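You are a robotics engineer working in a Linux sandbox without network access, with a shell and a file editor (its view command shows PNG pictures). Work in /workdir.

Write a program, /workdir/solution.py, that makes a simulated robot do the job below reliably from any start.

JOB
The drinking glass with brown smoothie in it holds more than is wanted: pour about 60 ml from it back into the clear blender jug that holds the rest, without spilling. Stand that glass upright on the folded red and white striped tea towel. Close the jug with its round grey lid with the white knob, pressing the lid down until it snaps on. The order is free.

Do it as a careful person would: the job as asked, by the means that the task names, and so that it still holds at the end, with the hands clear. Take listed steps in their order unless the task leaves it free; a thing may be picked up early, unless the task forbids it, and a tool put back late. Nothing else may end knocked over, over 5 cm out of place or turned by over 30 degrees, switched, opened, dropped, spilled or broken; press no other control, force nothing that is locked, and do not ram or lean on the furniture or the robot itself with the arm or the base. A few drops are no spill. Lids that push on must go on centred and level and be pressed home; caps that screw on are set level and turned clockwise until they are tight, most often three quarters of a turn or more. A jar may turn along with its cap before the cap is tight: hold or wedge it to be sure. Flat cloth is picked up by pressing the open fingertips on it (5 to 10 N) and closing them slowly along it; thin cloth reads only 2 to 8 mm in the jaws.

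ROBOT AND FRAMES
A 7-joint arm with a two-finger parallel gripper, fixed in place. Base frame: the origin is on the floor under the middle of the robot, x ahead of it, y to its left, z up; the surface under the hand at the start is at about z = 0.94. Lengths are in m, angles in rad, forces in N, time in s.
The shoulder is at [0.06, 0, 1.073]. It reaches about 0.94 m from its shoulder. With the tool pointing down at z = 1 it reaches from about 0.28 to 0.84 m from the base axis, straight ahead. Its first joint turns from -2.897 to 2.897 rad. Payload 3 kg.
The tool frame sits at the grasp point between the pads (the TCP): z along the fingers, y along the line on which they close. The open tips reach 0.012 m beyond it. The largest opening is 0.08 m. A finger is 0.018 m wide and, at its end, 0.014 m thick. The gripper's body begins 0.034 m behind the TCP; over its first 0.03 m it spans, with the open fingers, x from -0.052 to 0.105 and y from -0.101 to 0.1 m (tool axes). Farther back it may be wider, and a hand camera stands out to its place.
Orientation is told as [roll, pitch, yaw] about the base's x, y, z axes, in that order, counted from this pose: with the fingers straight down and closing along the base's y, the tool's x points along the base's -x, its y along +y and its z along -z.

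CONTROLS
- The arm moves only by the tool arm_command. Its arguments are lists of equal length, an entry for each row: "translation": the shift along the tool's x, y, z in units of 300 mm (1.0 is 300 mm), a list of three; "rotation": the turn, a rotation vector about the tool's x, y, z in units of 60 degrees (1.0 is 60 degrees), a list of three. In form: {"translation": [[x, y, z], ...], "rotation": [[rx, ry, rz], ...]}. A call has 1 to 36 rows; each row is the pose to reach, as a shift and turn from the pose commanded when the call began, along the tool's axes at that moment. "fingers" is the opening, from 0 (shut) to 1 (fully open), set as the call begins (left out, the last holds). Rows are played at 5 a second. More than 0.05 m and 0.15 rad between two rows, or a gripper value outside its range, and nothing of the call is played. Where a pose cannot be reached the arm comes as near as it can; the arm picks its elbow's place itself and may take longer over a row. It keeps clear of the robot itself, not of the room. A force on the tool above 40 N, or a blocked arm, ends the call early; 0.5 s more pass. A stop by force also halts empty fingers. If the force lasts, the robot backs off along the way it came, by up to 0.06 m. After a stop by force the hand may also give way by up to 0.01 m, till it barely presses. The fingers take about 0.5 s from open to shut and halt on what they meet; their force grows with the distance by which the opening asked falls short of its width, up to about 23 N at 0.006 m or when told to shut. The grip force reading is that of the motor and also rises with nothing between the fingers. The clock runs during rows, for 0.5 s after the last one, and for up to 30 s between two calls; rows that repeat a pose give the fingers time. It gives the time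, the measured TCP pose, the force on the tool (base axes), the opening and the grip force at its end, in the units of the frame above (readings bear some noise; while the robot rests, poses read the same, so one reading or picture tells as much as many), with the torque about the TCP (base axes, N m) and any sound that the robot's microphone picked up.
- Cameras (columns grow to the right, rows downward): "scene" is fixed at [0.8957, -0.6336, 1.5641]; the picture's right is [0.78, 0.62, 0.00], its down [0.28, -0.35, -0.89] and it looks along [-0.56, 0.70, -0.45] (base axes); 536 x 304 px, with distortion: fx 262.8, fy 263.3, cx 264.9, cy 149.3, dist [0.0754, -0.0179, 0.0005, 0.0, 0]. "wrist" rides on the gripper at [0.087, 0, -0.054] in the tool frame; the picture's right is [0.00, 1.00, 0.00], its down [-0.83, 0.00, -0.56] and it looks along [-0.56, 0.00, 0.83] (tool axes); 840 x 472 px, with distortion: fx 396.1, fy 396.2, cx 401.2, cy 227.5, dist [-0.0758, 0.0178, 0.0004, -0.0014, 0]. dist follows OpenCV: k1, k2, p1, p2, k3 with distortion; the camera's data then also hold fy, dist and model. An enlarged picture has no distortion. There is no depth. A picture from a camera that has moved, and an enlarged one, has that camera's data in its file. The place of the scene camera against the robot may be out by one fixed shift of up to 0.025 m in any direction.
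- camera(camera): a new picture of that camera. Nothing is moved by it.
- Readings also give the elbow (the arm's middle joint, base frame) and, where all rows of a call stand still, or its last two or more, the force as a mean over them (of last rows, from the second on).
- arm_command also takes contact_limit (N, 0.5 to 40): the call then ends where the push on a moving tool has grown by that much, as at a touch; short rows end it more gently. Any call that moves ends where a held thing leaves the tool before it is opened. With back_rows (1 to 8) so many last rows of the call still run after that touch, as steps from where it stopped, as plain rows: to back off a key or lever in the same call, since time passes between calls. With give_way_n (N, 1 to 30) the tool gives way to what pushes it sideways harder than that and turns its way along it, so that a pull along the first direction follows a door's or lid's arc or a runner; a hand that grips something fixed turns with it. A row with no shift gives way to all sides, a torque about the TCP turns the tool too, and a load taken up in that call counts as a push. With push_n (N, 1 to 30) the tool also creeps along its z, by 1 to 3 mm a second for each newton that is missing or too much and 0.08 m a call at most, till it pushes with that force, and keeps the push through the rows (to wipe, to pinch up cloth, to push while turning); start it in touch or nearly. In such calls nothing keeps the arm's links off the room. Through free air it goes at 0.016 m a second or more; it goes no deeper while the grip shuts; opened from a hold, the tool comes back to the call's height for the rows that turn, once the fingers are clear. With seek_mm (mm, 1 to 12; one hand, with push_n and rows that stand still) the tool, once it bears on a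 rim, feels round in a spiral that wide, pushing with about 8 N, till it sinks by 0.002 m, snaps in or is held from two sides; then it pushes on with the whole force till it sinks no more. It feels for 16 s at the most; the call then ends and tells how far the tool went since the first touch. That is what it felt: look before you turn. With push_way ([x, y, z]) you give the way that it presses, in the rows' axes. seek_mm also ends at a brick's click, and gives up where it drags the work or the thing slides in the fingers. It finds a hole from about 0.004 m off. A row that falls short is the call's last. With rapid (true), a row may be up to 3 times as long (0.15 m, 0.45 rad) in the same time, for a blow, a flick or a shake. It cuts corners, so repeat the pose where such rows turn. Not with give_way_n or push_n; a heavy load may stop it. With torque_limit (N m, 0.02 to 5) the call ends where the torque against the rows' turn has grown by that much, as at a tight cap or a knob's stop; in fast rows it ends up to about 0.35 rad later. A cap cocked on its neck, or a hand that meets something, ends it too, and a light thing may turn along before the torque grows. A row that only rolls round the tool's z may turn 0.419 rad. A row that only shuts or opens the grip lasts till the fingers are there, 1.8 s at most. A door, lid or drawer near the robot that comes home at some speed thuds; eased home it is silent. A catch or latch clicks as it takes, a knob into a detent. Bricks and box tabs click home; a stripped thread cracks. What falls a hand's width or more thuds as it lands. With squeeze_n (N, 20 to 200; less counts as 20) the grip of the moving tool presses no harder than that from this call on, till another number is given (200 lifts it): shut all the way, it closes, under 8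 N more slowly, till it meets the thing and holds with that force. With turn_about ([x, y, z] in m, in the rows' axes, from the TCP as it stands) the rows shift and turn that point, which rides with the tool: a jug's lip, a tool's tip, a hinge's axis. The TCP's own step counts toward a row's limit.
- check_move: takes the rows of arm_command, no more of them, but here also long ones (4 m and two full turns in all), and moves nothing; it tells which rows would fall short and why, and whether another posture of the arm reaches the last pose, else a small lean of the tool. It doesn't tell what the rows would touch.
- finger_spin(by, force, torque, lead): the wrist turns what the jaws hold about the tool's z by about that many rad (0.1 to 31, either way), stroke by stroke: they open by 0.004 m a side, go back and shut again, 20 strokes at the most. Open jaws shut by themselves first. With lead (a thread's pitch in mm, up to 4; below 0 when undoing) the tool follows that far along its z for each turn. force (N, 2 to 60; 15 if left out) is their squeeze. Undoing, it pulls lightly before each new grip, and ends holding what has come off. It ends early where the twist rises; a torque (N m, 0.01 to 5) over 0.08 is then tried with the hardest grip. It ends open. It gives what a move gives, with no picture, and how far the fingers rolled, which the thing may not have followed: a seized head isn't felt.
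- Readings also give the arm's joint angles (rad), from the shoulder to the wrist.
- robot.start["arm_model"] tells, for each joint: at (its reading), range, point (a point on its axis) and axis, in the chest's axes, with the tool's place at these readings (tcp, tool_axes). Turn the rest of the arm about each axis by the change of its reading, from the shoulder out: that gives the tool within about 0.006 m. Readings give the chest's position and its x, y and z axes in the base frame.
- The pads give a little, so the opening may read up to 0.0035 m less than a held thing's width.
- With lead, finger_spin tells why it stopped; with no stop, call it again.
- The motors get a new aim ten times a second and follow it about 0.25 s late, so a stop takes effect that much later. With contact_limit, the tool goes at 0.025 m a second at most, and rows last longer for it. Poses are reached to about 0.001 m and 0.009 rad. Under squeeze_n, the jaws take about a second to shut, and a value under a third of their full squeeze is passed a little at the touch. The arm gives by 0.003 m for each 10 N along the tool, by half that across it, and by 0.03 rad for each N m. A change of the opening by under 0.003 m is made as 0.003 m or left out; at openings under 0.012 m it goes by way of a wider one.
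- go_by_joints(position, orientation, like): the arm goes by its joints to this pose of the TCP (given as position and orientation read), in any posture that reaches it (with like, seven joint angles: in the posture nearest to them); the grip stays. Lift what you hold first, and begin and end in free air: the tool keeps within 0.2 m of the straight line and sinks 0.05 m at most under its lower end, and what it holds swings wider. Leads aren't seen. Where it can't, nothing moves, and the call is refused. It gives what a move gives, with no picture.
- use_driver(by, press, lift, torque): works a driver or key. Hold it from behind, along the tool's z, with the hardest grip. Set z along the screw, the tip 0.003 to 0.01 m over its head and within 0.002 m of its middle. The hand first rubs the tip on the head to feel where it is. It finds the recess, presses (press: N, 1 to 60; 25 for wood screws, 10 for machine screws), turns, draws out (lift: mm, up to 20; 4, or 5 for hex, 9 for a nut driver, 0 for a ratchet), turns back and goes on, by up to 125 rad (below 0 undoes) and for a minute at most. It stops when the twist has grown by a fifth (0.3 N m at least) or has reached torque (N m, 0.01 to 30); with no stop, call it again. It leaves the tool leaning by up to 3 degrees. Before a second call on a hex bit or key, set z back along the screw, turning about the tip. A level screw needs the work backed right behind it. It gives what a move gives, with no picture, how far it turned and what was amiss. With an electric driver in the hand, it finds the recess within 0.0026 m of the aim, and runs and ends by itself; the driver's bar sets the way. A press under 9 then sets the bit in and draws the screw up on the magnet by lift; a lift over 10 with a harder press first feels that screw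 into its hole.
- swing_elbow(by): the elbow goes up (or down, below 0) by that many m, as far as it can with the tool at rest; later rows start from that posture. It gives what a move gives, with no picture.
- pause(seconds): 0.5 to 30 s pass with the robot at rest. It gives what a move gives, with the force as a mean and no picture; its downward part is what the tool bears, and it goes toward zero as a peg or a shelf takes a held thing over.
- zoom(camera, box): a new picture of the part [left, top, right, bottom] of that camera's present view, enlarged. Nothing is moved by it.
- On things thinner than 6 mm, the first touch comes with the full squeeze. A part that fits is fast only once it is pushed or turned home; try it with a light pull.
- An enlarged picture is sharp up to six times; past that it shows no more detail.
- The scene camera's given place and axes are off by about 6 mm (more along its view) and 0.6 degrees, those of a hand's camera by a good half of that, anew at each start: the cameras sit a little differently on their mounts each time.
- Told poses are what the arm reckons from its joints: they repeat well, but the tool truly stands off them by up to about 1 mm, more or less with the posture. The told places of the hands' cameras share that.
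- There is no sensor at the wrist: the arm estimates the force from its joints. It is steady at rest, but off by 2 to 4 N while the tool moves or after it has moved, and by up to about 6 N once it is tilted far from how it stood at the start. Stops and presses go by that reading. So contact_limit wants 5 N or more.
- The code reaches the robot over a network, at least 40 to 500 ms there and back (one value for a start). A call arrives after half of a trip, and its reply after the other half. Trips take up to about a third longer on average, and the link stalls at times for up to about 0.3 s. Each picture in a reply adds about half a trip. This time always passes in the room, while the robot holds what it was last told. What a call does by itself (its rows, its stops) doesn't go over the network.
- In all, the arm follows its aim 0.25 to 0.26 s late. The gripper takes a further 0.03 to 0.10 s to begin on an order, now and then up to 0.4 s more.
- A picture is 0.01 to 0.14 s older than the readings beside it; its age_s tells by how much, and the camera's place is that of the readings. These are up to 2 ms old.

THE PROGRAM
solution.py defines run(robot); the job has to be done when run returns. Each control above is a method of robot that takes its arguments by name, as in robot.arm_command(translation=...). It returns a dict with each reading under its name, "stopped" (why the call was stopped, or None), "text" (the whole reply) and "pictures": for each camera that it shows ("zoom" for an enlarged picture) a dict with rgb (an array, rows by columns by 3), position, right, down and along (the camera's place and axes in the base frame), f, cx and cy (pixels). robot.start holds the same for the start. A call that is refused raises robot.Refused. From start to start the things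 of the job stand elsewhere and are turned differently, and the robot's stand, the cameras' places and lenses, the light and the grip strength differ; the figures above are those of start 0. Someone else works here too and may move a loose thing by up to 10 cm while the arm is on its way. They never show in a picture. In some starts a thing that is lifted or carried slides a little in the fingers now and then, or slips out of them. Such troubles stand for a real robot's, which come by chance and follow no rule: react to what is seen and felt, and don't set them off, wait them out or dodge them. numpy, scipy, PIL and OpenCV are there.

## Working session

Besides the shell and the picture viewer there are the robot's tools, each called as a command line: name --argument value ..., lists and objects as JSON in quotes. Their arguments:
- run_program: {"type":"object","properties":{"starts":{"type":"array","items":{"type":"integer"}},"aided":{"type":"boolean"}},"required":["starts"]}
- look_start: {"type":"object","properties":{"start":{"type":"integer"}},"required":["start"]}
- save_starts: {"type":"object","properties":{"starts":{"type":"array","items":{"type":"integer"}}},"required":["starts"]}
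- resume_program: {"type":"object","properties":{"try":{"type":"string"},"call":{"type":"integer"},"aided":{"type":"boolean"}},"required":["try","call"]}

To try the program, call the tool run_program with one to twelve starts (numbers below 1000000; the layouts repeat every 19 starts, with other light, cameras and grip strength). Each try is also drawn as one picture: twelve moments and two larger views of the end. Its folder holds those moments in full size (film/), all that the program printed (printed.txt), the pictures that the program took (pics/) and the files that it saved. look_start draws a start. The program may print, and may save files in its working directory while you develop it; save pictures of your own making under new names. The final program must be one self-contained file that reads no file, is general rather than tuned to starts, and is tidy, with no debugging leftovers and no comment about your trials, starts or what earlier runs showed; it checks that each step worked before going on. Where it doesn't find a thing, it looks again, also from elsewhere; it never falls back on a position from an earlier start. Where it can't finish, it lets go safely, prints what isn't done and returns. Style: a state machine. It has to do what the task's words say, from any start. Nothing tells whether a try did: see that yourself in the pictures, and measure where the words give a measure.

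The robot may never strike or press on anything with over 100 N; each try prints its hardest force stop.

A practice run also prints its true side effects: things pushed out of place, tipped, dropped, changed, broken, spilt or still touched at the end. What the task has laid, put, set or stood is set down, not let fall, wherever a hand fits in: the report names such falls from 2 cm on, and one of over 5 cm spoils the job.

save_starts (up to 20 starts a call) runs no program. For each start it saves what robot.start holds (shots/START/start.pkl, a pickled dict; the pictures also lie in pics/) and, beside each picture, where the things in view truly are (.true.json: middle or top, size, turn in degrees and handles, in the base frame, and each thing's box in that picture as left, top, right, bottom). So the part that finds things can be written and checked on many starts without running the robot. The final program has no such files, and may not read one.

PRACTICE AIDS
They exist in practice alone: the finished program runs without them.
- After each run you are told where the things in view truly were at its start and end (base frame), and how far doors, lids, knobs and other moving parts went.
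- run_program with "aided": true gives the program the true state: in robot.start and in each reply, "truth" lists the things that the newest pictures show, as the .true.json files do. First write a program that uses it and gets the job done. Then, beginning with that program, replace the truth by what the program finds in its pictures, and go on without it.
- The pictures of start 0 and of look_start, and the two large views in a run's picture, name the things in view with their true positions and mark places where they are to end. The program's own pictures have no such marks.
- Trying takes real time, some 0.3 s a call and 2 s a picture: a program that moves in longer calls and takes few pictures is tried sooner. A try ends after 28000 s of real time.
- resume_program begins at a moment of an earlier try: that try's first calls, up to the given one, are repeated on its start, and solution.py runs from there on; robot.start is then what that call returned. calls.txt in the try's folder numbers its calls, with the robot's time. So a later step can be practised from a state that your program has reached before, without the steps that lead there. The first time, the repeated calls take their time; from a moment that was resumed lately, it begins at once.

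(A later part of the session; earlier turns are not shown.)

```bash
cd /workdir && sed -n 238,275p src/60_job.py; cat src/30_plan.py src/40_arm.py
```

```text
    def check_hold(self, name):
        least, most = HELD_GAPS[name]
        if not least < self.arm.gap < most:
            raise Trouble(f"the {name} is not in the hand")

    def check_glass(self, view):
        """Reads anew how the glass sits in the hand. Gives the millilitres in it, where they can be read."""
        self.check_hold("glass")
        grip, volume = see_held_glass(view, self.grip)
        if grip is None:
            raise Trouble("the glass is not seen in the hand")
        print('   grip', (grip[:3] * 1000).round(1), np.degrees(grip[3:]).round(1), self.arm.gap, 'tilt', np.degrees(held_tilt(view.tool, grip)).round(1), 'V', volume and round(volume, 1), see_held_glass.q)  #D
        self.grip = grip
        return volume

    def look_past_glass(self):
        view = self.look()
        self.check_glass(view)
        hide_glass(view, self.grip, 130.0 if self.left_ml is None else self.left_ml)
        return view

    def glass_has_slid(self):
        def at_pads(grip):
            return on_held(grip, 0.0, 0.0, GLASS_GRASP_HEIGHT - GLASS_HEIGHT)[0]

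        slide = (at_pads(self.grip) - at_pads(self.first_grip)) @ held_axes(self.grip)
        return slide[0] > 0.005 or np.linalg.norm(slide) > 0.012 or abs(self.grip[3] - self.first_grip[3]) > rad(10)

    def pour_pose(self, heading, tilt, back=0.0, left=0.0):
        """The glass tilted with its lip over the jug's mouth and its foot clear of the jug's rim."""
        height = JUG_HEIGHT + POUR_CLEARANCE + GLASS_HEIGHT * max(np.cos(tilt + BORE_TAPER), 0.0)
        lip = on_held(self.grip, GLASS_RIM_RADIUS, 0.0, 0.0)[0]
        return shifted(pose_with(lip, self.room.jug, heading, self.grip[3] + tilt), height, POUR_LEAD + back, left)

    def tip(self, tilt, pace=CAREFUL, **offsets):
        *_, heading, dip = self.arm.pose
        tilts = np.linspace(dip - self.grip[3], tilt, int(abs(tilt - dip + self.grip[3]) / rad(8)) + 2)
        self.arm.move(*(self.pour_pose(heading, angle, **offsets) for angle in tilts[1:]), pace=pace)
# ---------------------------------------------------------------- obstacles and routes

CELL = 0.005
MAP_CORNER = np.array([-0.25, -0.95])
MAP_SHAPE = (280, 380)
MAP_POINTS = MAP_CORNER + CELL * np.moveaxis(np.indices(MAP_SHAPE), 0, -1)
OUT_OF_REACH = 1000.0
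COLLISION = 100.0


def disc_cells(centre, radius):
    return np.linalg.norm(MAP_POINTS - centre[:2], axis=-1) <= radius


class Obstacle:
    """Cells of the map that are taken up to a height, and the room to leave them."""

    def __init__(self, cells, height, margin, weight=1.0, hand_only=False):
        self.distance = ndimage.distance_transform_edt(~cells) * CELL if cells.any() else np.ones(MAP_SHAPE)
        self.top, self.margin, self.weight, self.hand_only = WORKTOP_Z + height, margin, weight, hand_only

    def cost(self, cells, heights, radii):
        gap = np.hypot(self.distance[cells], np.maximum(heights - self.top, 0.0)) - radii
        if self.hand_only:
            gap = gap[:, :-len(WRIST_BALLS) - len(UPPER_ARM_BALLS)]
        gap = gap.min(1)
        near = np.maximum(1 - gap / self.margin, 0.0)
        return self.weight * (10 * near ** 2 + COLLISION * (gap < 0))


def route_costs(joints, routes, obstacles, held=NOTHING_HELD, aimed_at=(), last_legs=0):
    """Plays a batch of routes (route, key pose, pose) on the arm's model and rates them.

    The obstacles aimed_at count on all but the last legs.
    """
    count, keys = routes.shape[:2]
    joints = np.tile(joints, (count, 1))
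    crowding, strain, travel = np.zeros((3, count))
    failed = np.zeros(count, bool)
    for leg in range(keys - 1):
        alive = np.flatnonzero(~failed)
        if not len(alive):
            break
        start, end = routes[alive, leg], routes[alive, leg + 1]
        steps = int(np.ceil(effort(start, end, 0.025, 0.1).max())) + 1
        present = [*obstacles, *(aimed_at if leg < keys - 1 - last_legs else ())]
        q = joints[alive]
        for poses in between(start, end, np.arange(1, steps + 1) / steps).transpose(1, 0, 2):
            before, q = q, follow(q, poses)
            links = Links(q)
            miss = links.miss(poses)
            failed[alive] |= (np.abs(miss[:, :3]).max(1) > 0.002) | (np.abs(miss[:, 3:]).max(1) > 0.01)
            centres, radii = links.balls(held)
            index = np.clip(np.rint((centres[..., :2] - MAP_CORNER) / CELL), 0, np.array(MAP_SHAPE) - 1).astype(int)
            cells, heights = (index[..., 0], index[..., 1]), centres[..., 2]
            cost = sum(obstacle.cost(cells, heights, radii) for obstacle in present)
            lowest = (heights - radii)[:, -len(WRIST_BALLS) - len(UPPER_ARM_BALLS):].min(1) - WORKTOP_Z
            cost = cost + 10 * np.maximum(1 - lowest / 0.04, 0) ** 2 + COLLISION * (lowest < 0.005)
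            crowding[alive] = np.maximum(crowding[alive], cost)
            slack = np.minimum(q - JOINT_RANGE[:, 0], JOINT_RANGE[:, 1] - q).min(1)
            strain[alive] = np.maximum(strain[alive], 6 * np.maximum(1 - slack / 0.25, 0) ** 2)
            travel[alive] += np.linalg.norm(q - before, axis=1) + 0.02 * cost / steps
        joints[alive] = q
    strain += np.maximum(np.abs(joints[:, 2]) - 1.0, 0)
    return crowding + strain + 0.25 * travel + OUT_OF_REACH * failed


# ---------------------------------------------------------------- moving

BRISK = (0.042, 0.125)
CAREFUL = (0.028, 0.08)
SLOW = (0.01, 0.04)
MOST_ROWS = 36


class Arm:
    """Turns hand poses into rows, and keeps track of the pose last commanded."""

    def __init__(self, robot):
        self.robot = robot
        self.heading = np.pi
        self.sounds = ""
        self.note(robot.start, 1.0)

    def note(self, reply, trust):
        """Takes a reading, and draws the commanded pose toward it by the share trust."""
        self.reading = reply
        self.position = np.array(reply["position"], float)
        self.axes = Rotation.from_euler("xyz", reply["orientation"]).as_matrix() @ TOOL_DOWN
        self.joints = np.array(reply["joint angles"], float)
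        self.gap = reply["finger_gap"]
        self.sounds += str(reply.get("heard") or "")
        if trust >= 1.0:
            self.aim, self.aim_axes = self.position, self.axes
        else:
            turn = Rotation.from_matrix(self.aim_axes.T @ self.axes).as_rotvec()
            self.aim = self.aim + trust * (self.position - self.aim)
            self.aim_axes = self.aim_axes @ Rotation.from_rotvec(0.5 * trust * turn).as_matrix()
        self.heading += wrap(np.arctan2(self.aim_axes[0, 1], -self.aim_axes[1, 1]) - self.heading)

    @property
    def pose(self):
        return hand_pose(self.aim, self.heading, np.arctan2(-self.aim_axes[2, 2], self.aim_axes[2, 0]))

    @property
    def force(self):
        return np.array(self.reading.get("mean force", self.reading["force"]), float)

    def rows(self, poses):
        poses = np.asarray(poses)
        turns = Rotation.from_matrix(self.aim_axes.T @ tool_axes(poses[:, 3], poses[:, 4])).as_rotvec()
        return {"translation": ((poses[:, :3] - self.aim) @ self.aim_axes / 0.3).tolist(),
                "rotation": (turns / rad(60)).tolist()}

    def play(self, poses, trust=0.6, **options):
        """One call. Tells whether it ran to its end."""
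        reply = self.robot.arm_command(**self.rows(poses), **options)
        self.aim, self.heading = poses[-1][:3], poses[-1][3]
        self.aim_axes = tool_axes(*poses[-1][3:])
        whole = not reply["stopped"] and "out of reach" not in reply["text"]
        self.note(reply, trust if whole else 1.0)
        return whole

    def paced(self, keys, pace):
        """The way through the key poses as calls whose rows start and stop gently."""
        keys = [self.pose, *keys]
        shares = np.linspace(0, 1, 41)
        way = np.vstack([between(a, b, shares) for a, b in zip(keys, keys[1:])])
        covered = np.r_[0, np.cumsum(effort(way[:-1], way[1:], *pace) + 1e-9)]
        calls = int(np.ceil(covered[-1] / (MOST_ROWS - 4)))
        length = covered[-1] / calls
        speeds = np.r_[0.35, 0.7, np.ones(max(int(np.ceil(length - 2.1)), 0)), 0.7, 0.35]
        marks = np.cumsum(speeds) / speeds.sum()
        return [np.column_stack([np.interp((call + marks) * length, covered, column) for column in way.T])
                for call in range(calls)]

    def move(self, *keys, pace=BRISK, **options):
        """Goes through the key poses and comes to rest, or raises Trouble."""
        for poses in self.paced(keys, pace):
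            if not self.play(np.vstack([poses, poses[-1]]), **options):
                raise Trouble(f"a move ended early ({self.reading['stopped'] or 'out of reach'})")

    def settle(self, pose):
        """Takes out what is left between the measured pose and the one wanted."""
        for _ in range(2):
            if np.linalg.norm(self.position - pose[:3]) < 0.0008:
                break
            self.aim = self.position
            self.play([pose] * 2)

    def touch(self, pose, limit):
        """Creeps toward a pose. Tells whether it met something on the way."""
        steps = int(np.ceil(effort(self.pose, pose, 0.001, 0.02)))
        steps = int(np.clip(steps, 1, MOST_ROWS))
        return not self.play(between(self.pose, pose, np.arange(1, steps + 1) / steps), contact_limit=limit)

    def stay(self, seconds, trust=0.0, **options):
        rows = [[0.0, 0.0, 0.0]] * max(int(round(seconds * 5)), 1)
        self.note(self.robot.arm_command(translation=rows, rotation=rows, **options), trust)

    def raise_elbow(self):
        try:
            self.note(self.robot.swing_elbow(by=0.3), 0.6)
        except self.robot.Refused:
            pass

    def unwind(self, pose, joints):
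        """Goes to a pose in free air, in the posture nearest to these joint angles."""
        angles = Rotation.from_matrix(tool_axes(*pose[3:]) @ TOOL_DOWN.T).as_euler("xyz")
        try:
            self.note(self.robot.go_by_joints(position=pose[:3].tolist(), orientation=angles.tolist(), like=joints), 1.0)
            self.heading = pose[3] + wrap(self.heading - pose[3])
        except self.robot.Refused:
            self.raise_elbow()
            self.move(pose)

    def can_follow(self, keys):
        """The robot's own word on whether all of a route is in reach."""
        keys = [self.pose, *keys]
        parts = MOST_ROWS // (len(keys) - 1)
        shares = np.arange(1, parts + 1) / parts
        way = np.vstack([between(a, b, shares) for a, b in zip(keys, keys[1:])])
        try:
            return "every row is in reach" in self.robot.check_move(**self.rows(way))["text"]
        except self.robot.Refused:
            return True

    def choose(self, routes, obstacles, extra=0.0, **options):
        """The index of the best route (each a list of key poses) that can be followed, and its cost."""
        routes = np.array([[self.pose, *route] for route in routes])
        costs = route_costs(self.joints, routes, obstacles, **options) + extra
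        for index in np.argsort(costs)[:8]:
            if costs[index] < OUT_OF_REACH and self.can_follow(routes[index, 1:]):
                return int(index), float(costs[index])
        return None, np.inf
```

```bash
cd /workdir && cat src/52_find.py src/58_room.py
```

```text
# ---------------------------------------------------------------- finding the things

SEARCH_REACH = 0.14
FULL_ROUND = np.linspace(0, 2 * np.pi, 120, endpoint=False)
PROFILE_STEP = 0.00025
PROFILE = np.arange(-14, 15) * PROFILE_STEP
FALL = -PROFILE * np.exp(-0.5 * (PROFILE / 0.0009) ** 2)
FALL /= FALL.clip(0).sum()
DARK_LINE = np.exp(-0.5 * (PROFILE / 0.0018) ** 2) / 0.0018 - np.exp(-0.5 * (PROFILE / 0.0009) ** 2) / 0.0009
DARK_LINE = (DARK_LINE - DARK_LINE.mean()) / (DARK_LINE - DARK_LINE.mean()).clip(0).sum()


def radii_around(reach, cell):
    steps = np.arange(-int(reach / cell) - 1, int(reach / cell) + 2) * cell
    return np.hypot(*np.meshgrid(steps, steps))


def ring_mean(views, images, height, inner, outer):
    """For each cell of the map, the mean of the images over a level ring around it; steep views count most."""
    points = plane(MAP_CORNER, MAP_SHAPE, CELL, height)
    radii = radii_around(outer, CELL)
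    kernel = ((radii >= inner) & (radii <= outer)).astype(np.float32)
    total, weight = np.zeros((2, *MAP_SHAPE), np.float32)
    for view, image in zip(views, images):
        values, seen = view.sample(points, image)
        steepness = seen * ((view.position[2] - points[..., 2]) / np.linalg.norm(points - view.position, axis=-1)) ** 4
        total += values * steepness
        weight += steepness
    total, weight, share = (cv2.filter2D(layer, -1, kernel / kernel.sum())
                            for layer in (total, weight, (weight > 0).astype(np.float32)))
    return total / np.maximum(weight, 1e-4) * ramp(share, 0.15, 0.4)


def best_spots(score, least, count=3):
    """Places on the worktop at the highest peaks of a map."""
    score = blur(score, 1.0)
    peaks = np.argwhere((score >= ndimage.maximum_filter(score, 15)) & (score > least))
    peaks = sorted(peaks, key=lambda peak: -score[tuple(peak)])[:count]
    return [at_height(MAP_POINTS[tuple(peak)], WORKTOP_Z) for peak in peaks]


def jug_map(views):
    browns = [view.brown for view in views]
    return sum(weight * ring_mean(views, browns, JUG_USUAL_LEVEL, inner, outer)
               for weight, inner, outer in ((1.0, 0.0, 0.055), (-0.6, 0.065, 0.09), (-1.2, 0.11, 0.16)))


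def lid_map(views, foot=0.0):
    slates = [view.slate for view in views]
    pales = [ramp(view.grey, -0.3, 0.0) * ramp(np.abs(view.warmth), 0.4, 0.2) for view in views]
    top = foot + LID_DISC_HEIGHT
    disc = ring_mean(views, slates, top, 0.04, 0.064) - ring_mean(views, slates, top, 0.08, 0.095)
    return disc * ring_mean(views, pales, foot + LID_HEIGHT, 0.0, 0.02)


def towel_map(views):
    return ring_mean(views, [view.red for view in views], TOWEL_HEIGHT, 0.0, 0.085)


def rim_map(views, foot=0.0):
    """How dark a thin line runs round each cell of the map where a glass's rim would be."""
    points = GRAIN_POINTS + (foot + GLASS_HEIGHT - 0.001) * UP
    off = radii_around(BEAD_RING + 0.004, GRAIN_CELL) - BEAD_RING
    kernel = np.exp(-0.5 * (off / 0.0012) ** 2).astype(np.float32)
    total, weight = np.zeros((2, *points.shape[:2]), np.float32)
    for view in views:
        grey, seen = view.sample(points, view.grey)
        line = np.clip(blur(grey, 2.2) - blur(grey, 0.6), -0.15, 0.15) / 0.15
        steepness = seen * ((view.position[2] - points[..., 2]) / np.linalg.norm(points - view.position, axis=-1)) ** 2
        total += line * steepness
        weight += steepness
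    total, weight, share = (cv2.filter2D(layer, -1, kernel / kernel.sum())
                            for layer in (total, weight, (weight > 0).astype(np.float32)))
    return ndimage.maximum_filter(total / np.maximum(weight, 1e-4) * ramp(share, 0.3, 0.6), 5)[1::3, 1::3]


def glass_map(views, foot=0.0, last_place=None):
    """Rims over smoothie; at the glass's last place the rim alone will do, as glare may hide the colour."""
    browns = [view.brown for view in views]
    filled = np.maximum(*(ring_mean(views, browns, foot + height, 0.0, 0.02) for height in (0.02, 0.04)))
    if last_place is not None:
        filled = np.maximum(filled, disc_cells(last_place, 0.025))
    return filled * rim_map(views, foot)


def fit_circle(views, images, centre, radius, reach, kernel, angles=FULL_ROUND, free_radius=False):
    """Fits a level circle to the places where the images match a kernel that runs outward.

    Gives the centre, the radius and the share of the round that lies on the circle.
    """
    ways = np.stack([np.cos(angles), np.sin(angles), 0 * angles], -1)
    design = np.tile(np.column_stack([ways[:, :2], np.full(len(angles), float(free_radius))]), (len(views), 1))
    centre, pad = np.array(centre, float), len(kernel) // 2
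    for span in (reach, reach / 2, 0.002):
        offsets = np.arange(-int(span / PROFILE_STEP) - pad, int(span / PROFILE_STEP) + pad + 1) * PROFILE_STEP
        points = centre + ways[:, None] * (radius + offsets)[:, None]
        values, seen = map(np.vstack, zip(*(view.sample(points, image) for view, image in zip(views, images))))
        response = ndimage.correlate1d(values, kernel, axis=1) * ndimage.minimum_filter1d(seen, len(kernel), axis=1)
        found, strength = strongest(response[:, pad:-pad])
        found, strength = offsets[pad] + PROFILE_STEP * found, ramp(strength, 0.05, 0.15)
        change = np.zeros(3)
        for scale in np.geomspace(span, 0.0006, 8):
            weight = strength / (1 + ((found - design @ change) / scale) ** 2) ** 2
            change = np.linalg.solve(design.T * weight @ design + 0.01 * np.eye(3), design.T * weight @ found)
        centre[:2] += change[:2]
        radius += change[2]
    fits = strength * (np.abs(found - design @ change) < 0.001)
    return centre, radius, float(fits.reshape(len(views), -1).max(0).mean())


def first_found(measure, score, least):
    """What measure gives at the best spot of a map at which it gives anything."""
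    return next((found for found in map(measure, best_spots(score, least)) if found is not None), None)


def smoothie_tone(view):
    return view.warmth - 0.3 * view.grey


def find_jug(view, area):
    """The jug's place and the level in it, from the smoothie's disc seen from above, or None."""

    def measure(guess):
        centre, radius, share = fit_circle([view], [smoothie_tone(view)], guess + JUG_USUAL_LEVEL * UP,
                                           JUG_LIQUID_RADIUS, 0.022, FALL, free_radius=True)
        if share < 0.55 or abs(radius - JUG_LIQUID_RADIUS) > 0.012:
            return None
        depth = view.position[2] - centre[2]
        rise = (radius - JUG_LIQUID_RADIUS) / (JUG_TAPER + radius / depth)
        return at_height(centre + (view.position - centre) * rise / depth, WORKTOP_Z), JUG_USUAL_LEVEL + rise

    return first_found(measure, jug_map([view]) * area, 0.3)


def glimpse_jug(views, near, level):
    """The jug's place from arcs of the smoothie's edge, whose level is known, or None."""
    cell, radius = 0.002, JUG_LIQUID_RADIUS + JUG_TAPER * (level - JUG_USUAL_LEVEL)
    points = plane(near[:2] - 100 * cell, (201, 201), cell, level)
    radii = radii_around(radius + 0.006, cell)
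    ring = np.exp(-0.5 * ((radii - radius) / 0.002) ** 2)
    votes = np.zeros(points.shape[:2])
    for view in views:
        brown, seen = view.sample(points, view.brown)
        rise = np.array(np.gradient(blur(brown, 1.0))) * ndimage.binary_erosion(seen, iterations=2)
        for part, outward in zip(rise / np.maximum(np.hypot(*rise), 0.15), np.gradient(radii / cell)):
            votes -= cv2.filter2D(part, -1, ring * outward / ring.sum(), borderType=cv2.BORDER_CONSTANT)
    votes *= np.linalg.norm(points[..., :2] - near[:2], axis=-1) < SEARCH_REACH
    guess, tones = points[np.unravel_index(votes.argmax(), votes.shape)], [smoothie_tone(view) for view in views]
    centre, fitted, share = fit_circle(views, tones, guess, radius, 0.005, FALL, free_radius=True)
    if share < 0.42 or abs(fitted - radius) > 0.003:
        centre, _, share = fit_circle(views, tones, guess, radius, 0.005, FALL)
    glimpse_jug.q = round(share, 2), round(float(votes.max()), 2)  #D
    return at_height(centre, WORKTOP_Z) if share > 0.25 and votes.max() > 0.17 else None


def find_handle(view, jug):
    """The direction of the jug's handle, whose top is a smooth pale bar, or None."""
    angles = rad(np.arange(0, 360, 2))
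    ways = np.stack([np.cos(angles), np.sin(angles), 0 * angles], -1)
    bar = jug + (JUG_HEIGHT - 0.01) * UP + ways[:, None] * np.linspace(0.08, 0.108, 20)[:, None]
    rough = np.sqrt(blur((blur(view.grey, 1.0) - blur(view.grey, 2.5)) ** 2, 2.0))
    looks = ramp(rough, 0.03, 0.012) * ramp(view.grey, -0.5, -0.2) * ramp(view.rgb.min(2), 245, 225)
    values, seen = view.sample(bar, (looks * ramp(np.abs(view.warmth), 0.4, 0.25)).astype(np.float32))
    score = ndimage.gaussian_filter1d((values * seen).mean(1), 1.5, mode="wrap")
    score -= np.maximum(np.roll(score, 9), np.roll(score, -9))
    best = score.argmax()
    rival = score[np.abs(wrap(angles - angles[best])) > rad(25)].max()
    return angles[best] if score[best] > max(0.3, 2 * rival) else None


def find_glass(view, area, foot=0.0, last_place=None):
    """The place of the upright glass with smoothie in it, from its rim, or None."""

    def measure(guess):
        centre, _, share = fit_circle([view], [view.grey], guess + (foot + GLASS_HEIGHT - BEAD_RADIUS) * UP,
                                      BEAD_RING, 0.006, DARK_LINE)
        return at_height(centre, WORKTOP_Z) if share > 0.4 else None

    return first_found(measure, glass_map([view], foot, last_place) * area, 0.03)


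def find_lid(view, area, foot=0.0):
    """The lid's place, from the far side of its knob's top, or None."""

    def measure(guess):
        away = np.arctan2(*(guess - view.position)[1::-1])
        centre, radius, share = fit_circle([view], [view.grey], guess + (foot + LID_HEIGHT - 0.002) * UP, KNOB_RADIUS,
                                           0.01, FALL, away + np.linspace(-2.0, 2.0, 80), free_radius=True)
        return at_height(centre, WORKTOP_Z) if share > 0.6 and abs(radius - KNOB_RADIUS) < 0.004 else None

    return first_found(measure, lid_map([view], foot) * area, 0.3)


def find_towel(view, area):
    """The towel's middle and the direction of its sides, from the square that fits what is seen of it, or None."""
    cell, half = 0.003, 36

    def measure(guess):
        points = plane(guess[:2] - 70 * cell, (141, 141), cell, TOWEL_HEIGHT - 0.004)
        red, seen = view.sample(points, view.red)
        cloth = ndimage.binary_closing((red > 0.5) & seen, radii_around(0.015, cell) <= 0.015)
        signs = np.where(cloth, 1.0, -1.0 * seen).astype(np.float32)
        offsets = cell * (np.moveaxis(np.indices((2 * half + 1,) * 2), 0, -1) - half)
        turns = rad(np.arange(0, 90, 3))
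        squares = [ramp(np.abs(offsets @ about_z(turn)[:2, :2]).max(-1), TOWEL_SIDE / 2 + 0.002, TOWEL_SIDE / 2 - 0.01)
                   for turn in turns]
        scores = np.array([cv2.filter2D(signs, -1, square / square.sum(), borderType=cv2.BORDER_CONSTANT)
                           for square in squares])
        best, i, j = np.unravel_index(scores.argmax(), scores.shape)
        spots = points[scores[best] > scores.max() - 0.01]
        find_towel.q = round(float(scores.max()), 2), np.ptp(spots, axis=0).max().round(3)  #D
        if scores.max() < 0.25 or np.ptp(spots, axis=0).max() > 0.03:
            return None
        return at_height(spots.mean(0), WORKTOP_Z), turns[best]

    return first_found(measure, towel_map([view]) * area, 0.2)
# ---------------------------------------------------------------- what is known of the room

def square_cells(middle, turn, side):
    local = (MAP_POINTS - middle[:2]) @ about_z(turn)[:2, :2]
    return np.abs(local).max(-1) <= side / 2


class Room:
    """Where the things of the job were last seen, and what else stands in the way."""

    def __init__(self):
        self.jug = self.glass = self.lid = self.towel = self.handle = None
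        self.jug_level, self.towel_turn = JUG_USUAL_LEVEL, 0.0
        self.glass_foot = self.lid_foot = 0.0
        self.worktop = np.ones(MAP_SHAPE, bool)
        self.clutter, self.doubts = [], []

    def outline_worktop(self, bare):
        if bare.sum() > 2000:
            hull = cv2.convexHull(np.argwhere(bare)[:, ::-1].astype(np.int32))
            self.worktop = cv2.fillConvexPoly(np.zeros(MAP_SHAPE, np.uint8), hull, 1) > 0

    def find_things(self, views):
        """Finds the towel, the glass (on the worktop or the towel) and the lid (on the worktop or the jug)."""
        area = ndimage.binary_dilation(self.worktop, iterations=6)

        def search(finder, score, least, *foot):
            for spot in best_spots(score * area, least):
                for view in sorted(views, key=lambda view: apart(view.position, spot))[:4]:
                    found = finder(view, disc_cells(spot, 0.03), *foot)
                    if found is not None:
                        return found
            return None

        self.doubts = []
        self.towel, self.towel_turn = search(find_towel, towel_map(views), 0.25) or (None, 0.0)
        for self.glass_foot in (0.0, TOWEL_HEIGHT):
            self.glass = search(find_glass, glass_map(views, self.glass_foot), 0.03, self.glass_foot)
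            if self.glass is not None and (self.towel is None or self.towel_margin(self.glass) < 0):
                break
        for self.lid_foot in (0.0, JUG_HEIGHT - LID_PLUG):
            self.lid = search(find_lid, lid_map(views, self.lid_foot), 0.3, self.lid_foot)
            if self.lid is not None:
                break

    def jug_spots(self, views, bare):
        """Likely places of the jug: brown discs at its level with bare worktop around them."""
        alone = ramp(blur(bare, 20.0) - blur(bare, 5.0), 0.0, 0.25)
        return best_spots(jug_map(views) * ndimage.binary_erosion(self.worktop, iterations=12) * alone, 0.15)

    def move_jug(self, place):
        moved, self.jug = apart(place, self.jug), place
        if moved > 0.02:
            self.handle = None
        return moved

    def doubt(self, name):
        """Keeps a wider berth of a thing that has gone from its place."""
        height = JUG_HEIGHT if name == "jug" else TOWEL_HEIGHT
        self.doubts.append(Obstacle(disc_cells(getattr(self, name), 0.2), height, 0.02, weight=0.2))

    def map_clutter(self, views, bare):
        """Everything on the worktop but the things of the job, and what may stand beyond it."""
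        known = disc_cells(SHOULDER, 0.3) | (disc_cells(SHOULDER, 0.45) & ~self.worktop)
        for place, radius in ((self.jug, 0.1), (self.glass, 0.07), (self.lid, 0.085)):
            if place is not None:
                known |= disc_cells(place, radius)
        if self.towel is not None:
            known |= square_cells(self.towel, self.towel_turn, TOWEL_SIDE + 0.06)
        self.clutter = [Obstacle(ndimage.binary_opening(taken_cells(views, bare, lower) & ~known, iterations=2),
                                 upper, 0.025, weight=0.4)
                        for lower, upper in zip(CLUTTER_HEIGHTS, CLUTTER_HEIGHTS[1:])]
        spare = np.zeros(MAP_SHAPE, bool)
        for place in best_spots(rim_map(views) * self.worktop * ~known, 0.15, 6):
            spare |= disc_cells(place, GLASS_RIM_RADIUS)
        beyond = ~ndimage.binary_dilation(self.worktop, iterations=20) & ~disc_cells(SHOULDER, 0.5)
        self.clutter += [Obstacle(spare, GLASS_HEIGHT, 0.025), Obstacle(beyond, 1.0, 0.05, weight=0.05),
                         Obstacle(disc_cells(SHOULDER, 0.14), 0.3, 0.04, hand_only=True)]

    def jug_obstacle(self):
        if self.handle is None:
            return Obstacle(disc_cells(self.jug, JUG_HANDLE_REACH), JUG_HEIGHT, 0.02, weight=0.5)
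        cells = disc_cells(self.jug, JUG_RADIUS + 0.004)
        for reach in np.linspace(0.02 - JUG_SPOUT_REACH, JUG_HANDLE_REACH - 0.016, 12):
            cells |= disc_cells(self.jug + reach * heading_vector(self.handle), 0.02)
        return Obstacle(cells, JUG_HEIGHT, 0.03)

    def obstacles(self, *leave_out):
        """The obstacles by name, apart from those left out."""
        named = {}
        if self.jug is not None:
            named["jug"] = [self.jug_obstacle()]
        if self.glass is not None:
            named["glass"] = [Obstacle(disc_cells(self.glass, GLASS_RIM_RADIUS), self.glass_foot + GLASS_HEIGHT, 0.025)]
        if self.lid is not None:
            named["lid"] = [Obstacle(disc_cells(self.lid, LID_RADIUS), self.lid_foot + LID_DISC_HEIGHT, 0.012),
                            Obstacle(disc_cells(self.lid, KNOB_RADIUS), self.lid_foot + LID_HEIGHT, 0.015)]
        if self.towel is not None:
            named["towel"] = [Obstacle(square_cells(self.towel, self.towel_turn, TOWEL_SIDE), TOWEL_HEIGHT, 0.008, 0.3)]
        aimed_at = [obstacle for name in leave_out for obstacle in named.pop(name, [])]
        return self.clutter + self.doubts + sum(named.values(), []), aimed_at

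    def towel_margin(self, place):
        """How far inside the towel's edge a place lies."""
        return TOWEL_SIDE / 2 - np.abs((place - self.towel) @ about_z(self.towel_turn))[:2].max()

    def glass_on_towel(self):
        return self.towel_margin(self.glass) > GLASS_FOOT_RADIUS + 0.01
```

```bash
cd /workdir && cat src/54_held.py src/50_view.py
```

```text
# ---------------------------------------------------------------- things in the hand
#
# A grip is [x, y, z, pitch, roll]: the middle of the glass's rim or of the lid's edge in the
# tool frame, the dip of the hand at which the thing is upright, and its lean to the side.

GRIP_SLACK = np.array([0.005, 0.002, 0.005, 0.03, 0.001])
SHORE_RAYS = 160
RIM_STEP = BEAD_RADIUS / 16
RIM_ANGLES = np.linspace(0, 2 * np.pi, 720, endpoint=False)


def held_axes(grip):
    """Forward, left and up of the held thing in the tool frame."""
    sp, cp, sr, cr = np.sin(grip[..., 3]), np.cos(grip[..., 3]), np.sin(grip[..., 4]), np.cos(grip[..., 4])
    return matrices(sp, cp * sr, cp * cr, 0, -cr, sr, cp, -sp * sr, -sp * cr)


def on_held(grip, forward, left, up):
    """Points of the held thing in the tool frame."""
    points = np.stack(np.broadcast_arrays(*map(np.atleast_1d, (forward, left, up))), -1)
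    return grip[..., None, :3] + points @ np.swapaxes(held_axes(grip), -1, -2)


def held_tilt(tool, grip):
    return np.arccos(min((tool @ held_axes(grip))[2, 2], 1.0))


def held_ring(view, grip, radius, angles):
    """Points on the held thing's rim or edge, and the ways across it as the camera sees it."""
    points = view.tcp + on_held(grip, radius * np.cos(angles), radius * np.sin(angles), 0.0) @ view.tool.T
    along = (on_held(grip, -np.sin(angles), np.cos(angles), 0.0) - grip[..., None, :3]) @ view.tool.T
    return points, unit(np.cross(points - view.position, along))


def tempered(misses):
    """Misses whose squares grow only slowly where they are large."""
    return np.sign(misses) * np.sqrt(np.log1p(misses ** 2))


def volume_below(tilt, surface):
    """Millilitres in the tilted glass under a surface that lies so high over the middle of the rim."""
    depth = (np.arange(400) + 0.5) / 400 * GLASS_DEPTH
    bore = BORE_AT_RIM - BORE_TAPER * depth
    chord = np.clip((surface + depth * np.cos(tilt)) / (bore * max(np.sin(tilt), 0.002)), -1, 1)
    areas = bore ** 2 * (np.pi / 2 + np.arcsin(chord) + chord * np.sqrt(1 - chord ** 2))
    return 1e6 * areas.mean() * GLASS_DEPTH


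def brimming_volume(tilt):
    return volume_below(tilt, -BORE_AT_RIM * np.sin(tilt))


def brimming_tilt(volume):
    """The tilt at which that many millilitres just reach the lip."""
    return brentq(lambda tilt: brimming_volume(tilt) - np.clip(volume, 0.5, 380.0), 0.0, rad(100))


def rim_response(view, grey, grip, span):
    """How much the picture looks like the rim's dark outline, at points round the rim and steps across it.

    Also gives a function that tells by how much (m) another grip moves the rim across at these points.
    """
    points, ways = held_ring(view, grip, BEAD_RING, RIM_ANGLES)
    offsets = np.arange(-round(span / RIM_STEP) - 24, round(span / RIM_STEP) + 25) * RIM_STEP
    strips, seen = view.sample(points[:, None] + offsets[:, None] * ways[:, None], grey, hidden=False)
    rise = ndimage.gaussian_filter1d(np.arcsinh(60 * slopes(strips)) * seen, 5.0, axis=0, mode="wrap")
    used = np.flatnonzero(seen[::4, len(offsets) // 2 + 16]) * 4
    angles, points, ways, rise = RIM_ANGLES[used], points[used], ways[used], rise[used]
    near, far = ramp(np.cos(angles), -0.5, -0.8)[:, None], ramp(np.cos(angles), -0.2, 0.3)[:, None]
    response = rise[:, 40:-8] - 0.3 * near * rise[:, 8:-40] - 0.5 * far * rise[:, 35:-13]
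    return response, lambda other: ((held_ring(view, other, BEAD_RING, angles)[0] - points) * ways).sum(1)


def align_rim(view, grey, grip, steps):
    """Tries all small changes of a grip, in ever finer steps, for the best lie on the rim. Gives the grip and its score."""
    trials = np.array(list(itertools.product(range(-4, 5), repeat=4)))
    for step in steps:
        response, moved = rim_response(view, grey, grip, 10 * step)
        if len(response) < 40:
            return grip, 0.0
        response = ndimage.maximum_filter1d(np.tanh(response / 3), max(int(1.5 * step / RIM_STEP), 1), axis=1)
        levers = np.column_stack([moved(grip + nudge) for nudge in 1e-4 * np.eye(5)[:4]]) / 1e-4
        changes = step * np.linalg.solve(np.linalg.qr(levers / np.sqrt(len(levers)))[1], trials.T).T
        columns = np.clip(np.rint(changes @ levers.T / RIM_STEP).astype(int) + response.shape[1] // 2, 0, response.shape[1] - 1)
        scores = response[np.arange(len(response)), columns].mean(1)
        grip = grip + np.r_[changes[scores.argmax()], 0.0]
    return grip, float(scores.max())


def rim_misses(view, grey, grip):
    """A function that gives the weighted misses between any grip and the rim's outline, which is close to this one."""
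    response, moved = rim_response(view, grey, grip, 0.0004)
    found, strength = strongest(response)
    return lambda other: (moved(other) - (found - response.shape[1] // 2) * RIM_STEP) * ramp(strength, 0.1, 1.0)


def spot_on_smoothie(view, grip):
    """The pixel of the lowest bit of the glass's far side that shows through the mouth, if it is brown."""
    depths = np.linspace(GLASS_DEPTH, 0.02, 30)
    points = on_held(grip, np.minimum(0.015 + GLASS_DEPTH - depths, 0.028), 0.0, -depths)
    eye, local = ((view.position - view.tcp) @ view.tool - grip[:3]) @ held_axes(grip), (points - grip[:3]) @ held_axes(grip)
    crossings = eye + (local - eye) * eye[2] / (eye[2] - local[:, 2:])
    spots = view.pixels(view.tcp + points @ view.tool.T)[np.linalg.norm(crossings, axis=1) < BEAD_RING - 0.004]
    spots = spots[((spots > 10) & (spots < np.array(view.clear.shape[::-1]) - 10)).all(1)]
    return spots[0] if len(spots) and blur(view.brown, 3.0)[int(spots[0, 1]), int(spots[0, 0])] > 0.3 else None


def shore_sights(view, grey, grip):
    """Lines of sight to the edge of the smoothie's surface: the first sharp edge all round from a spot on it."""
    angles = np.linspace(0, 2 * np.pi, SHORE_RAYS, endpoint=False)
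    ways, edge = np.column_stack([np.cos(angles), np.sin(angles)]), np.zeros((0, 2))
    spot, tones = spot_on_smoothie(view, grip), np.dstack([grey, view.warmth])
    for _ in range(0 if spot is None else 3):
        at = (spot + ways[:, None] * np.arange(0, 300, 0.5)[:, None]).astype(np.float32)
        strips = cv2.remap(tones, at, None, cv2.INTER_LINEAR, borderMode=cv2.BORDER_REPLICATE)
        lighter, warmer = np.moveaxis(slopes(strips), -1, 0)
        change = np.hypot(np.maximum(lighter, -0.3 * lighter), 0.5 * np.minimum(warmer, 0.0))
        first = (change > max(0.014, 9 * np.median(change[:, 4:30]))).argmax(1)
        after = np.arange(change.shape[1]) - first[:, None]
        edge = (spot + 0.5 * strongest(change * ((after >= -1) & (after <= 7)))[0][:, None] * ways)[first > 0]
        edge = edge[((edge > 3) & (edge < np.array(grey.shape[::-1]) - 4)).all(1)]
        spot = edge.mean(0) if len(edge) else spot
    return view.sights(edge)


def shore_misses(view, sights, grip, surface):
    """By how much (m) the lines of sight miss the glass's inside, where they meet a surface so high over the rim."""
    middle = view.tcp + view.tool @ grip[:3]
    hits = view.position + sights * (middle[2] + surface - view.position[2]) / sights[:, 2:]
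    forward, left, up = ((hits - middle) @ view.tool @ held_axes(grip)).T
    return np.maximum(np.hypot(forward, left) - BORE_AT_RIM - BORE_TAPER * up, -GLASS_DEPTH - up)


def fit_smoothie(view, grey, rough):
    """Lays the glass on both its rim and the smoothie's edge. Gives the grip and the millilitres, or None."""
    sights, rim = shore_sights(view, grey, rough), rim_misses(view, grey, rough)
    values = np.r_[rough, max(np.arange(-0.104, -0.01, 0.001), key=lambda surface: np.exp(
        -np.abs(shore_misses(view, sights, rough, surface)) / 0.002).sum())]
    for slack in (0.001, 0.0004, 0.0002):
        values = least_squares(
            lambda values: np.r_[tempered(rim(values[:5]) / 0.00015), (values[:5] - rough) / GRIP_SLACK,
                                 tempered(shore_misses(view, sights, values[:5], values[5]) / slack)],
            values, x_scale=[*GRIP_SLACK, 0.005], max_nfev=40).x
    grip, surface = values[:5], values[5]
    share = (np.abs(shore_misses(view, sights, grip, surface)) < 0.0004).sum() / SHORE_RAYS
    see_held_glass.q += (round(float(share), 2), round(float(np.degrees(rough[3])), 1))  #D
    return (grip, volume_below(held_tilt(view.tool, grip), surface)) if share > 0.35 else None


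def see_held_glass(view, expected):
    """How the glass sits in the hand and the millilitres in it; None for what cannot be seen."""
    grey, expected = blur(view.grey, 0.7), np.r_[expected[:4], 0.0]
    fits = [align_rim(view, grey, expected, (0.0002, 0.00006))]
    if fits[0][1] < 0.62:
        shifts = np.array(list(itertools.product(np.arange(-8, 9), (-1, 0, 1), np.arange(-6, 7)))) * 0.002
        middles = on_held(expected, *shifts.T)
        grips = np.vstack([np.column_stack([middles, np.tile(expected[3:] + [pitch, 0], (len(middles), 1))])
                           for pitch in rad(np.arange(-15, 16, 3))])
        points, ways = held_ring(view, grips, BEAD_RING, rad(np.linspace(80, 280, 24)))
        inside, band, outside = (view.sample(points + side * 2 * BEAD_RADIUS * ways, grey)[0] for side in (-1, 0, 1))
        contrast = np.tanh(np.minimum(inside, outside) - band).mean(1)
        fits += [align_rim(view, grey, grip, (0.0006, 0.0002, 0.0002, 0.00006))
                 for grip in (expected, *grips[np.argsort(-contrast)[:3]])]
    grip, score = max(fits, key=lambda fit: fit[1])
    see_held_glass.q = (round(score, 2), round(fits[0][1], 2))  #D
    if score < 0.25:
        return None, None
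    for _ in range(2):
        rim, rough = rim_misses(view, grey, grip), grip
        grip = least_squares(lambda grip: np.r_[tempered(rim(grip) / 0.00015), (grip - rough) / GRIP_SLACK], rough, x_scale=GRIP_SLACK).x
    at_rest = held_tilt(view.tool, grip) < rad(50)
    return (fit_smoothie(view, grey, grip) if at_rest else None) or (grip, None)


def hide_glass(view, grip, volume):
    """Marks what the held glass's smoothie, its floor and the near part of its rim cover."""
    tilt = held_tilt(view.tool, grip)
    surface = brentq(lambda height: volume_below(tilt, height) - max(volume, 1.0), -0.2, 0.1)
    angles, depths = (grid.ravel() for grid in np.meshgrid(FULL_ROUND[::3], np.linspace(0, GLASS_DEPTH, 60)))
    bores = BORE_AT_RIM - BORE_TAPER * depths
    wall = on_held(grip, bores * np.cos(angles), bores * np.sin(angles), -depths)
    covered = ((wall - grip[:3]) @ view.tool[2] < surface + 0.001) | (depths > GLASS_DEPTH - 0.012)
    view.hide(view.tcp + wall[covered] @ view.tool.T)
    band = held_ring(view, grip, BEAD_RING, rad(np.linspace(80, 280, 21)))[0]
    for ends in zip(band, band[1:]):
        view.hide(np.array(ends), 20)


def see_lid_edge(view, expected):
    """Where the lid is, as a grip, from the outline of its disc; None where that is not seen near the place expected."""
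    grey, angles = blur(view.grey, 0.7), rad(np.linspace(-125, 125, 100))
    slack = np.array([0.01, 0.01, 0.01, 0.1, 0.05])

    def fit(grip, spans):
        for span in spans:
            points, ways = held_ring(view, grip, LID_RADIUS, angles)
            offsets = np.arange(-span, span, 0.0002)
            strips, seen = view.sample(points[:, None] + offsets[:, None] * ways[:, None], grey, hidden=False)
            found, strength = strongest(slopes(strips) * seen * ramp(strips, -0.1, -0.4))
            marks, weight = points + (0.0002 * found - span)[:, None] * ways, ramp(strength, 0.005, 0.02)

            def misses(grip):
                return ((held_ring(view, grip, LID_RADIUS, angles)[0] - marks) * ways).sum(1)

            grip = least_squares(lambda grip: np.r_[tempered(misses(grip) * weight / (span / 8)), (grip - expected) / slack],
                                 grip, x_scale=slack).x
        return grip, (weight * (np.abs(misses(grip)) < 0.0004)).mean()

    grip, share = max((fit(expected, spans) for spans in ((0.003, 0.0015), (0.02, 0.008, 0.003, 0.0015))),
                      key=lambda fit: fit[1])
    see_lid_edge.q = round(float(share), 2)  #D
    return grip if share > 0.4 else None


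def hide_lid(view, grip):
    view.hide(held_ring(view, grip, LID_RADIUS, FULL_ROUND)[0])
# ---------------------------------------------------------------- pictures

class Camera:
    """How the hand's camera truly sits (shift and turn in its own axes), and its colour of the worktop."""

    def __init__(self):
        self.error = np.zeros(6)
        self.white = np.full(3, 128.0)

    def place(self, told_position, told_axes, error=None):
        error = self.error if error is None else error
        return told_position + told_axes @ error[:3], told_axes @ Rotation.from_rotvec(error[3:]).as_matrix()


class View:
    """A picture of the hand's camera, and where its pixels lie in the room."""

    def __init__(self, picture, camera, tcp, tool, gap):
        self.rgb = np.asarray(picture["rgb"], np.float32)
        self.told = (np.array(picture["position"], float),
                     np.column_stack([picture[name] for name in ("right", "down", "along")]))
        self.focal = np.array([picture["f"], picture.get("fy", picture["f"])])
        self.middle = np.array([picture["cx"], picture["cy"]])
        self.dist = np.array(picture.get("dist", np.zeros(5)), float)
        self.camera, self.tcp, self.tool = camera, tcp, tool
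        self.clear = np.ones(self.rgb.shape[:2], np.float32)
        for side in (-1, 1):
            corners = [[x, side * (gap / 2 + y), z] for x in (-0.012, 0.013)
                       for y, z in ((-0.002, 0.013), (0.017, 0.013), (-0.002, -0.034), (0.045, -0.034))]
            self.hide(tcp + np.array(corners) @ tool.T)

    @property
    def position(self):
        return self.camera.place(*self.told)[0]

    @property
    def grey(self):
        """Logarithm of the brightness against the worktop's."""
        return np.log((self.rgb.mean(2) + 12) / (self.camera.white.mean() + 12)).astype(np.float32)

    def tint(self, first, second):
        """Logarithm of the ratio of two colour channels against the worktop's."""
        tones = np.log((blur(self.rgb, 0.8) + 4) / (self.camera.white + 4))
        return (tones[..., first] - tones[..., second]).astype(np.float32)

    @property
    def warmth(self):
        return self.tint(0, 2)

    @property
    def brown(self):
        """From 0 to 1: how much each pixel looks like smoothie."""
        warmth = self.warmth
        off_hue = np.abs(self.tint(0, 1) - 0.33 * warmth) - 0.05 * warmth
        return ramp(warmth, 0.12, 0.36) * ramp(warmth, 1.4, 1.1) * ramp(off_hue, 0.08, 0.03) * ramp(self.grey, 0.35, 0.05)

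    @property
    def red(self):
        return ramp(self.tint(0, 1) - 1.5 * np.abs(self.tint(1, 2)), 0.1, 0.25)

    @property
    def slate(self):
        """From 0 to 1: how much each pixel looks like the lid's grey."""
        return ramp(blur(self.grey, 1.0), -0.3, -0.55) * ramp(self.grey, -1.7, -1.4) * ramp(np.abs(self.warmth), 0.3, 0.15)

    def pixels(self, points):
        position, axes = self.camera.place(*self.told)
        local = (points - position) @ axes
        x, y = np.moveaxis(np.clip(local[..., :2] / np.maximum(local[..., 2:], 1e-3), -1.6, 1.6), -1, 0)
        k1, k2, p1, p2, k3 = self.dist
        r2 = x * x + y * y
        gain = 1 + r2 * (k1 + r2 * (k2 + r2 * k3))
        bent = np.stack([x * gain + 2 * p1 * x * y + p2 * (r2 + 2 * x * x),
                         y * gain + p1 * (r2 + 2 * y * y) + 2 * p2 * x * y], -1)
        return np.where(local[..., 2:] > 0.01, bent * self.focal + self.middle, -1000.0)

    def sights(self, pixels):
        """The directions in which these pixels look."""
        bent = (pixels - self.middle) / self.focal
        flat = cv2.undistortPoints(bent[None], np.eye(3), self.dist)[:, 0] if len(bent) else bent
        return np.column_stack([flat, np.ones(len(flat))]) @ self.camera.place(*self.told)[1].T

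    def hide(self, points, rim=6):
        """Marks the outline of these points as covered."""
        outline = cv2.convexHull(np.rint(self.pixels(points)).astype(np.int32))
        cv2.fillConvexPoly(self.clear, outline, 0.0)
        cv2.polylines(self.clear, [outline], True, 0.0, 2 * rim)

    def sample(self, points, image=None, hidden=True):
        """The image at a two-dimensional array of points, and which of them are in the picture and not hidden."""
        at = self.pixels(points).astype(np.float32)
        values = cv2.remap(self.rgb if image is None else image, at, None, cv2.INTER_LINEAR,
                           borderMode=cv2.BORDER_REPLICATE)
        clear = self.clear if hidden else np.ones_like(self.clear)
        return values, cv2.remap(clear, at, None, cv2.INTER_LINEAR) > 0.99


def plane(corner, shape, cell, height):
    """A level grid of points at a height over the worktop."""
    points = np.full((*shape, 3), WORKTOP_Z + height)
    points[..., :2] = corner + cell * np.moveaxis(np.indices(shape), 0, -1)
    return points


def blur(image, sigma):
    return cv2.GaussianBlur(np.asarray(image, np.float32), (0, 0), sigma)


def ramp(values, zero, one):
    return np.clip((values - zero) / (one - zero), 0.0, 1.0)


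def peak_offset(before, at, after):
    """Where a parabola through three neighbours peaks, from the middle one."""
    bend = before - 2 * at + after
    return np.where(bend < 0, 0.5 * (before - after) / np.minimum(bend, -1e-9), 0.0)


def slopes(strips):
    return ndimage.gaussian_filter1d(strips, 1.5, axis=1, order=1)


def strongest(response):
    """For each strip, where (in samples) and how high its response peaks."""
    rows, best = np.arange(len(response)), response[:, 1:-1].argmax(1) + 1
    return best + np.clip(peak_offset(*(response[rows, best + k] for k in (-1, 0, 1))), -1, 1), response[rows, best]


# ---------------------------------------------------------------- the worktop

GRAIN_CELL = CELL / 3
GRAIN_POINTS = plane(MAP_CORNER - GRAIN_CELL, 3 * np.array(MAP_SHAPE), GRAIN_CELL, 0.0)
CLUTTER_HEIGHTS = (0.0, 0.03, 0.06, 0.1, 0.14, 0.19)


def grain(view):
    """The speckle of the worktop as seen from above, and where it is in sight."""
    grey, seen = view.sample(GRAIN_POINTS, view.grey)
    seen &= np.linalg.norm(GRAIN_POINTS - view.position, axis=-1) < 2.3 * (view.position[2] - WORKTOP_Z)
    speckle = blur(grey, 1.0) - blur(grey, 3.0)
    return speckle / np.sqrt(blur(speckle ** 2, 3.0) + 1e-4) * seen, seen


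def matched_spots(first, second, half=14, search=9):
    """Pairs of places at which two views put the same bit of speckle."""
    reach = half + search
    whole = cv2.erode((first[1] & second[1]).astype(np.uint8), np.ones((2 * reach + 1,) * 2), borderValue=0)
    pairs = []
    for i, j in 2 * half * np.argwhere(whole[::2 * half, ::2 * half]):
        score = cv2.matchTemplate(second[0][i - reach:i + reach + 1, j - reach:j + reach + 1],
                                  first[0][i - half:i + half + 1, j - half:j + half + 1], cv2.TM_CCOEFF_NORMED)
        a, b = np.unravel_index(score.argmax(), score.shape)
        if score[a, b] > 0.75 and 0 < a < 2 * search and 0 < b < 2 * search:
            shift = [a - search + peak_offset(*score[a - 1:a + 2, b]), b - search + peak_offset(*score[a, b - 1:b + 2]), 0]
            pairs.append([GRAIN_POINTS[i, j], GRAIN_POINTS[i, j] + GRAIN_CELL * np.array(shift)])
    return np.array(pairs).reshape(-1, 2, 3)


def calibrate(views, camera):
    """Sets the camera's mounting so that all views agree on the worktop, and takes the worktop's colour."""
    grains = [grain(view) for view in views]
    sights, colours = [], []
    for a, b in itertools.combinations(range(len(views)), 2):
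        spots = matched_spots(grains[a], grains[b])
        for side, index in enumerate((a, b)):
            position, axes = camera.place(*views[index].told)
            sights.append((views[index].told, (spots[:, side] - position) @ axes))
            if len(spots):
                colours.append(views[index].sample(spots[None, :, side])[0][0])

    def misses(error):
        hits = []
        for told, rays in sights:
            position, axes = camera.place(*told, error)
            ways = rays @ axes.T
            hits.append(position[:2] + ways[:, :2] * (WORKTOP_Z - position[2]) / ways[:, 2:])
        gaps = (np.vstack(hits[0::2]) - np.vstack(hits[1::2])).ravel() / 0.0007
        return np.r_[gaps / (1 + gaps ** 2) ** 0.25 * np.sqrt(60 / len(gaps)), error / ([0.003] * 3 + [0.005] * 3)]

    if sum(len(rays) for _, rays in sights) >= 100:
        camera.error = least_squares(misses, camera.error, x_scale=0.001).x
        camera.white = np.median(np.vstack(colours), 0)


def bare_cells(views):
    """For each view, the cells of the map in which it sees the same speckle as a view from elsewhere."""
    ground = plane(MAP_CORNER, MAP_SHAPE, CELL, 0.0)
    speckles, powers, plausible, leans = [], [], [], []
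    for view in views:
        speckle, seen = grain(view)
        warmth = view.sample(ground, blur(view.warmth, 2.0))[0]
        speckles.append(speckle)
        powers.append(blur(speckle ** 2, 5.0)[1::3, 1::3])
        plausible.append(seen[1::3, 1::3] & (np.abs(warmth) < 0.3))
        leans.append((MAP_POINTS - view.position[:2]) / (view.position[2] - WORKTOP_Z))
    bare = np.zeros((len(views), *MAP_SHAPE), bool)
    for a, b in itertools.combinations(range(len(views)), 2):
        likeness = blur(speckles[a] * speckles[b], 5.0)[1::3, 1::3] / np.sqrt(powers[a] * powers[b] + 1e-9)
        same = (likeness > 0.62) & plausible[a] & plausible[b] & (np.linalg.norm(leans[a] - leans[b], axis=-1) > 0.22)
        bare[[a, b]] |= ndimage.binary_opening(same, iterations=3)
    return bare


def taken_cells(views, bare, height):
    """The cells in which something may reach up to a height: no line of sight to bare worktop passes there."""
    free = bare.any(0)
    for view, cells in zip(views, bare):
        eye = view.position
        stretch = (eye[2] - WORKTOP_Z) / (eye[2] - WORKTOP_Z - height)
        foot = (eye[:2] + (MAP_POINTS - eye[:2]) * stretch - MAP_CORNER) / CELL
        free = free | ndimage.map_coordinates(cells, np.moveaxis(foot, -1, 0), order=0)
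    return ndimage.binary_dilation(ndimage.binary_opening(~free, iterations=2), iterations=2)
```

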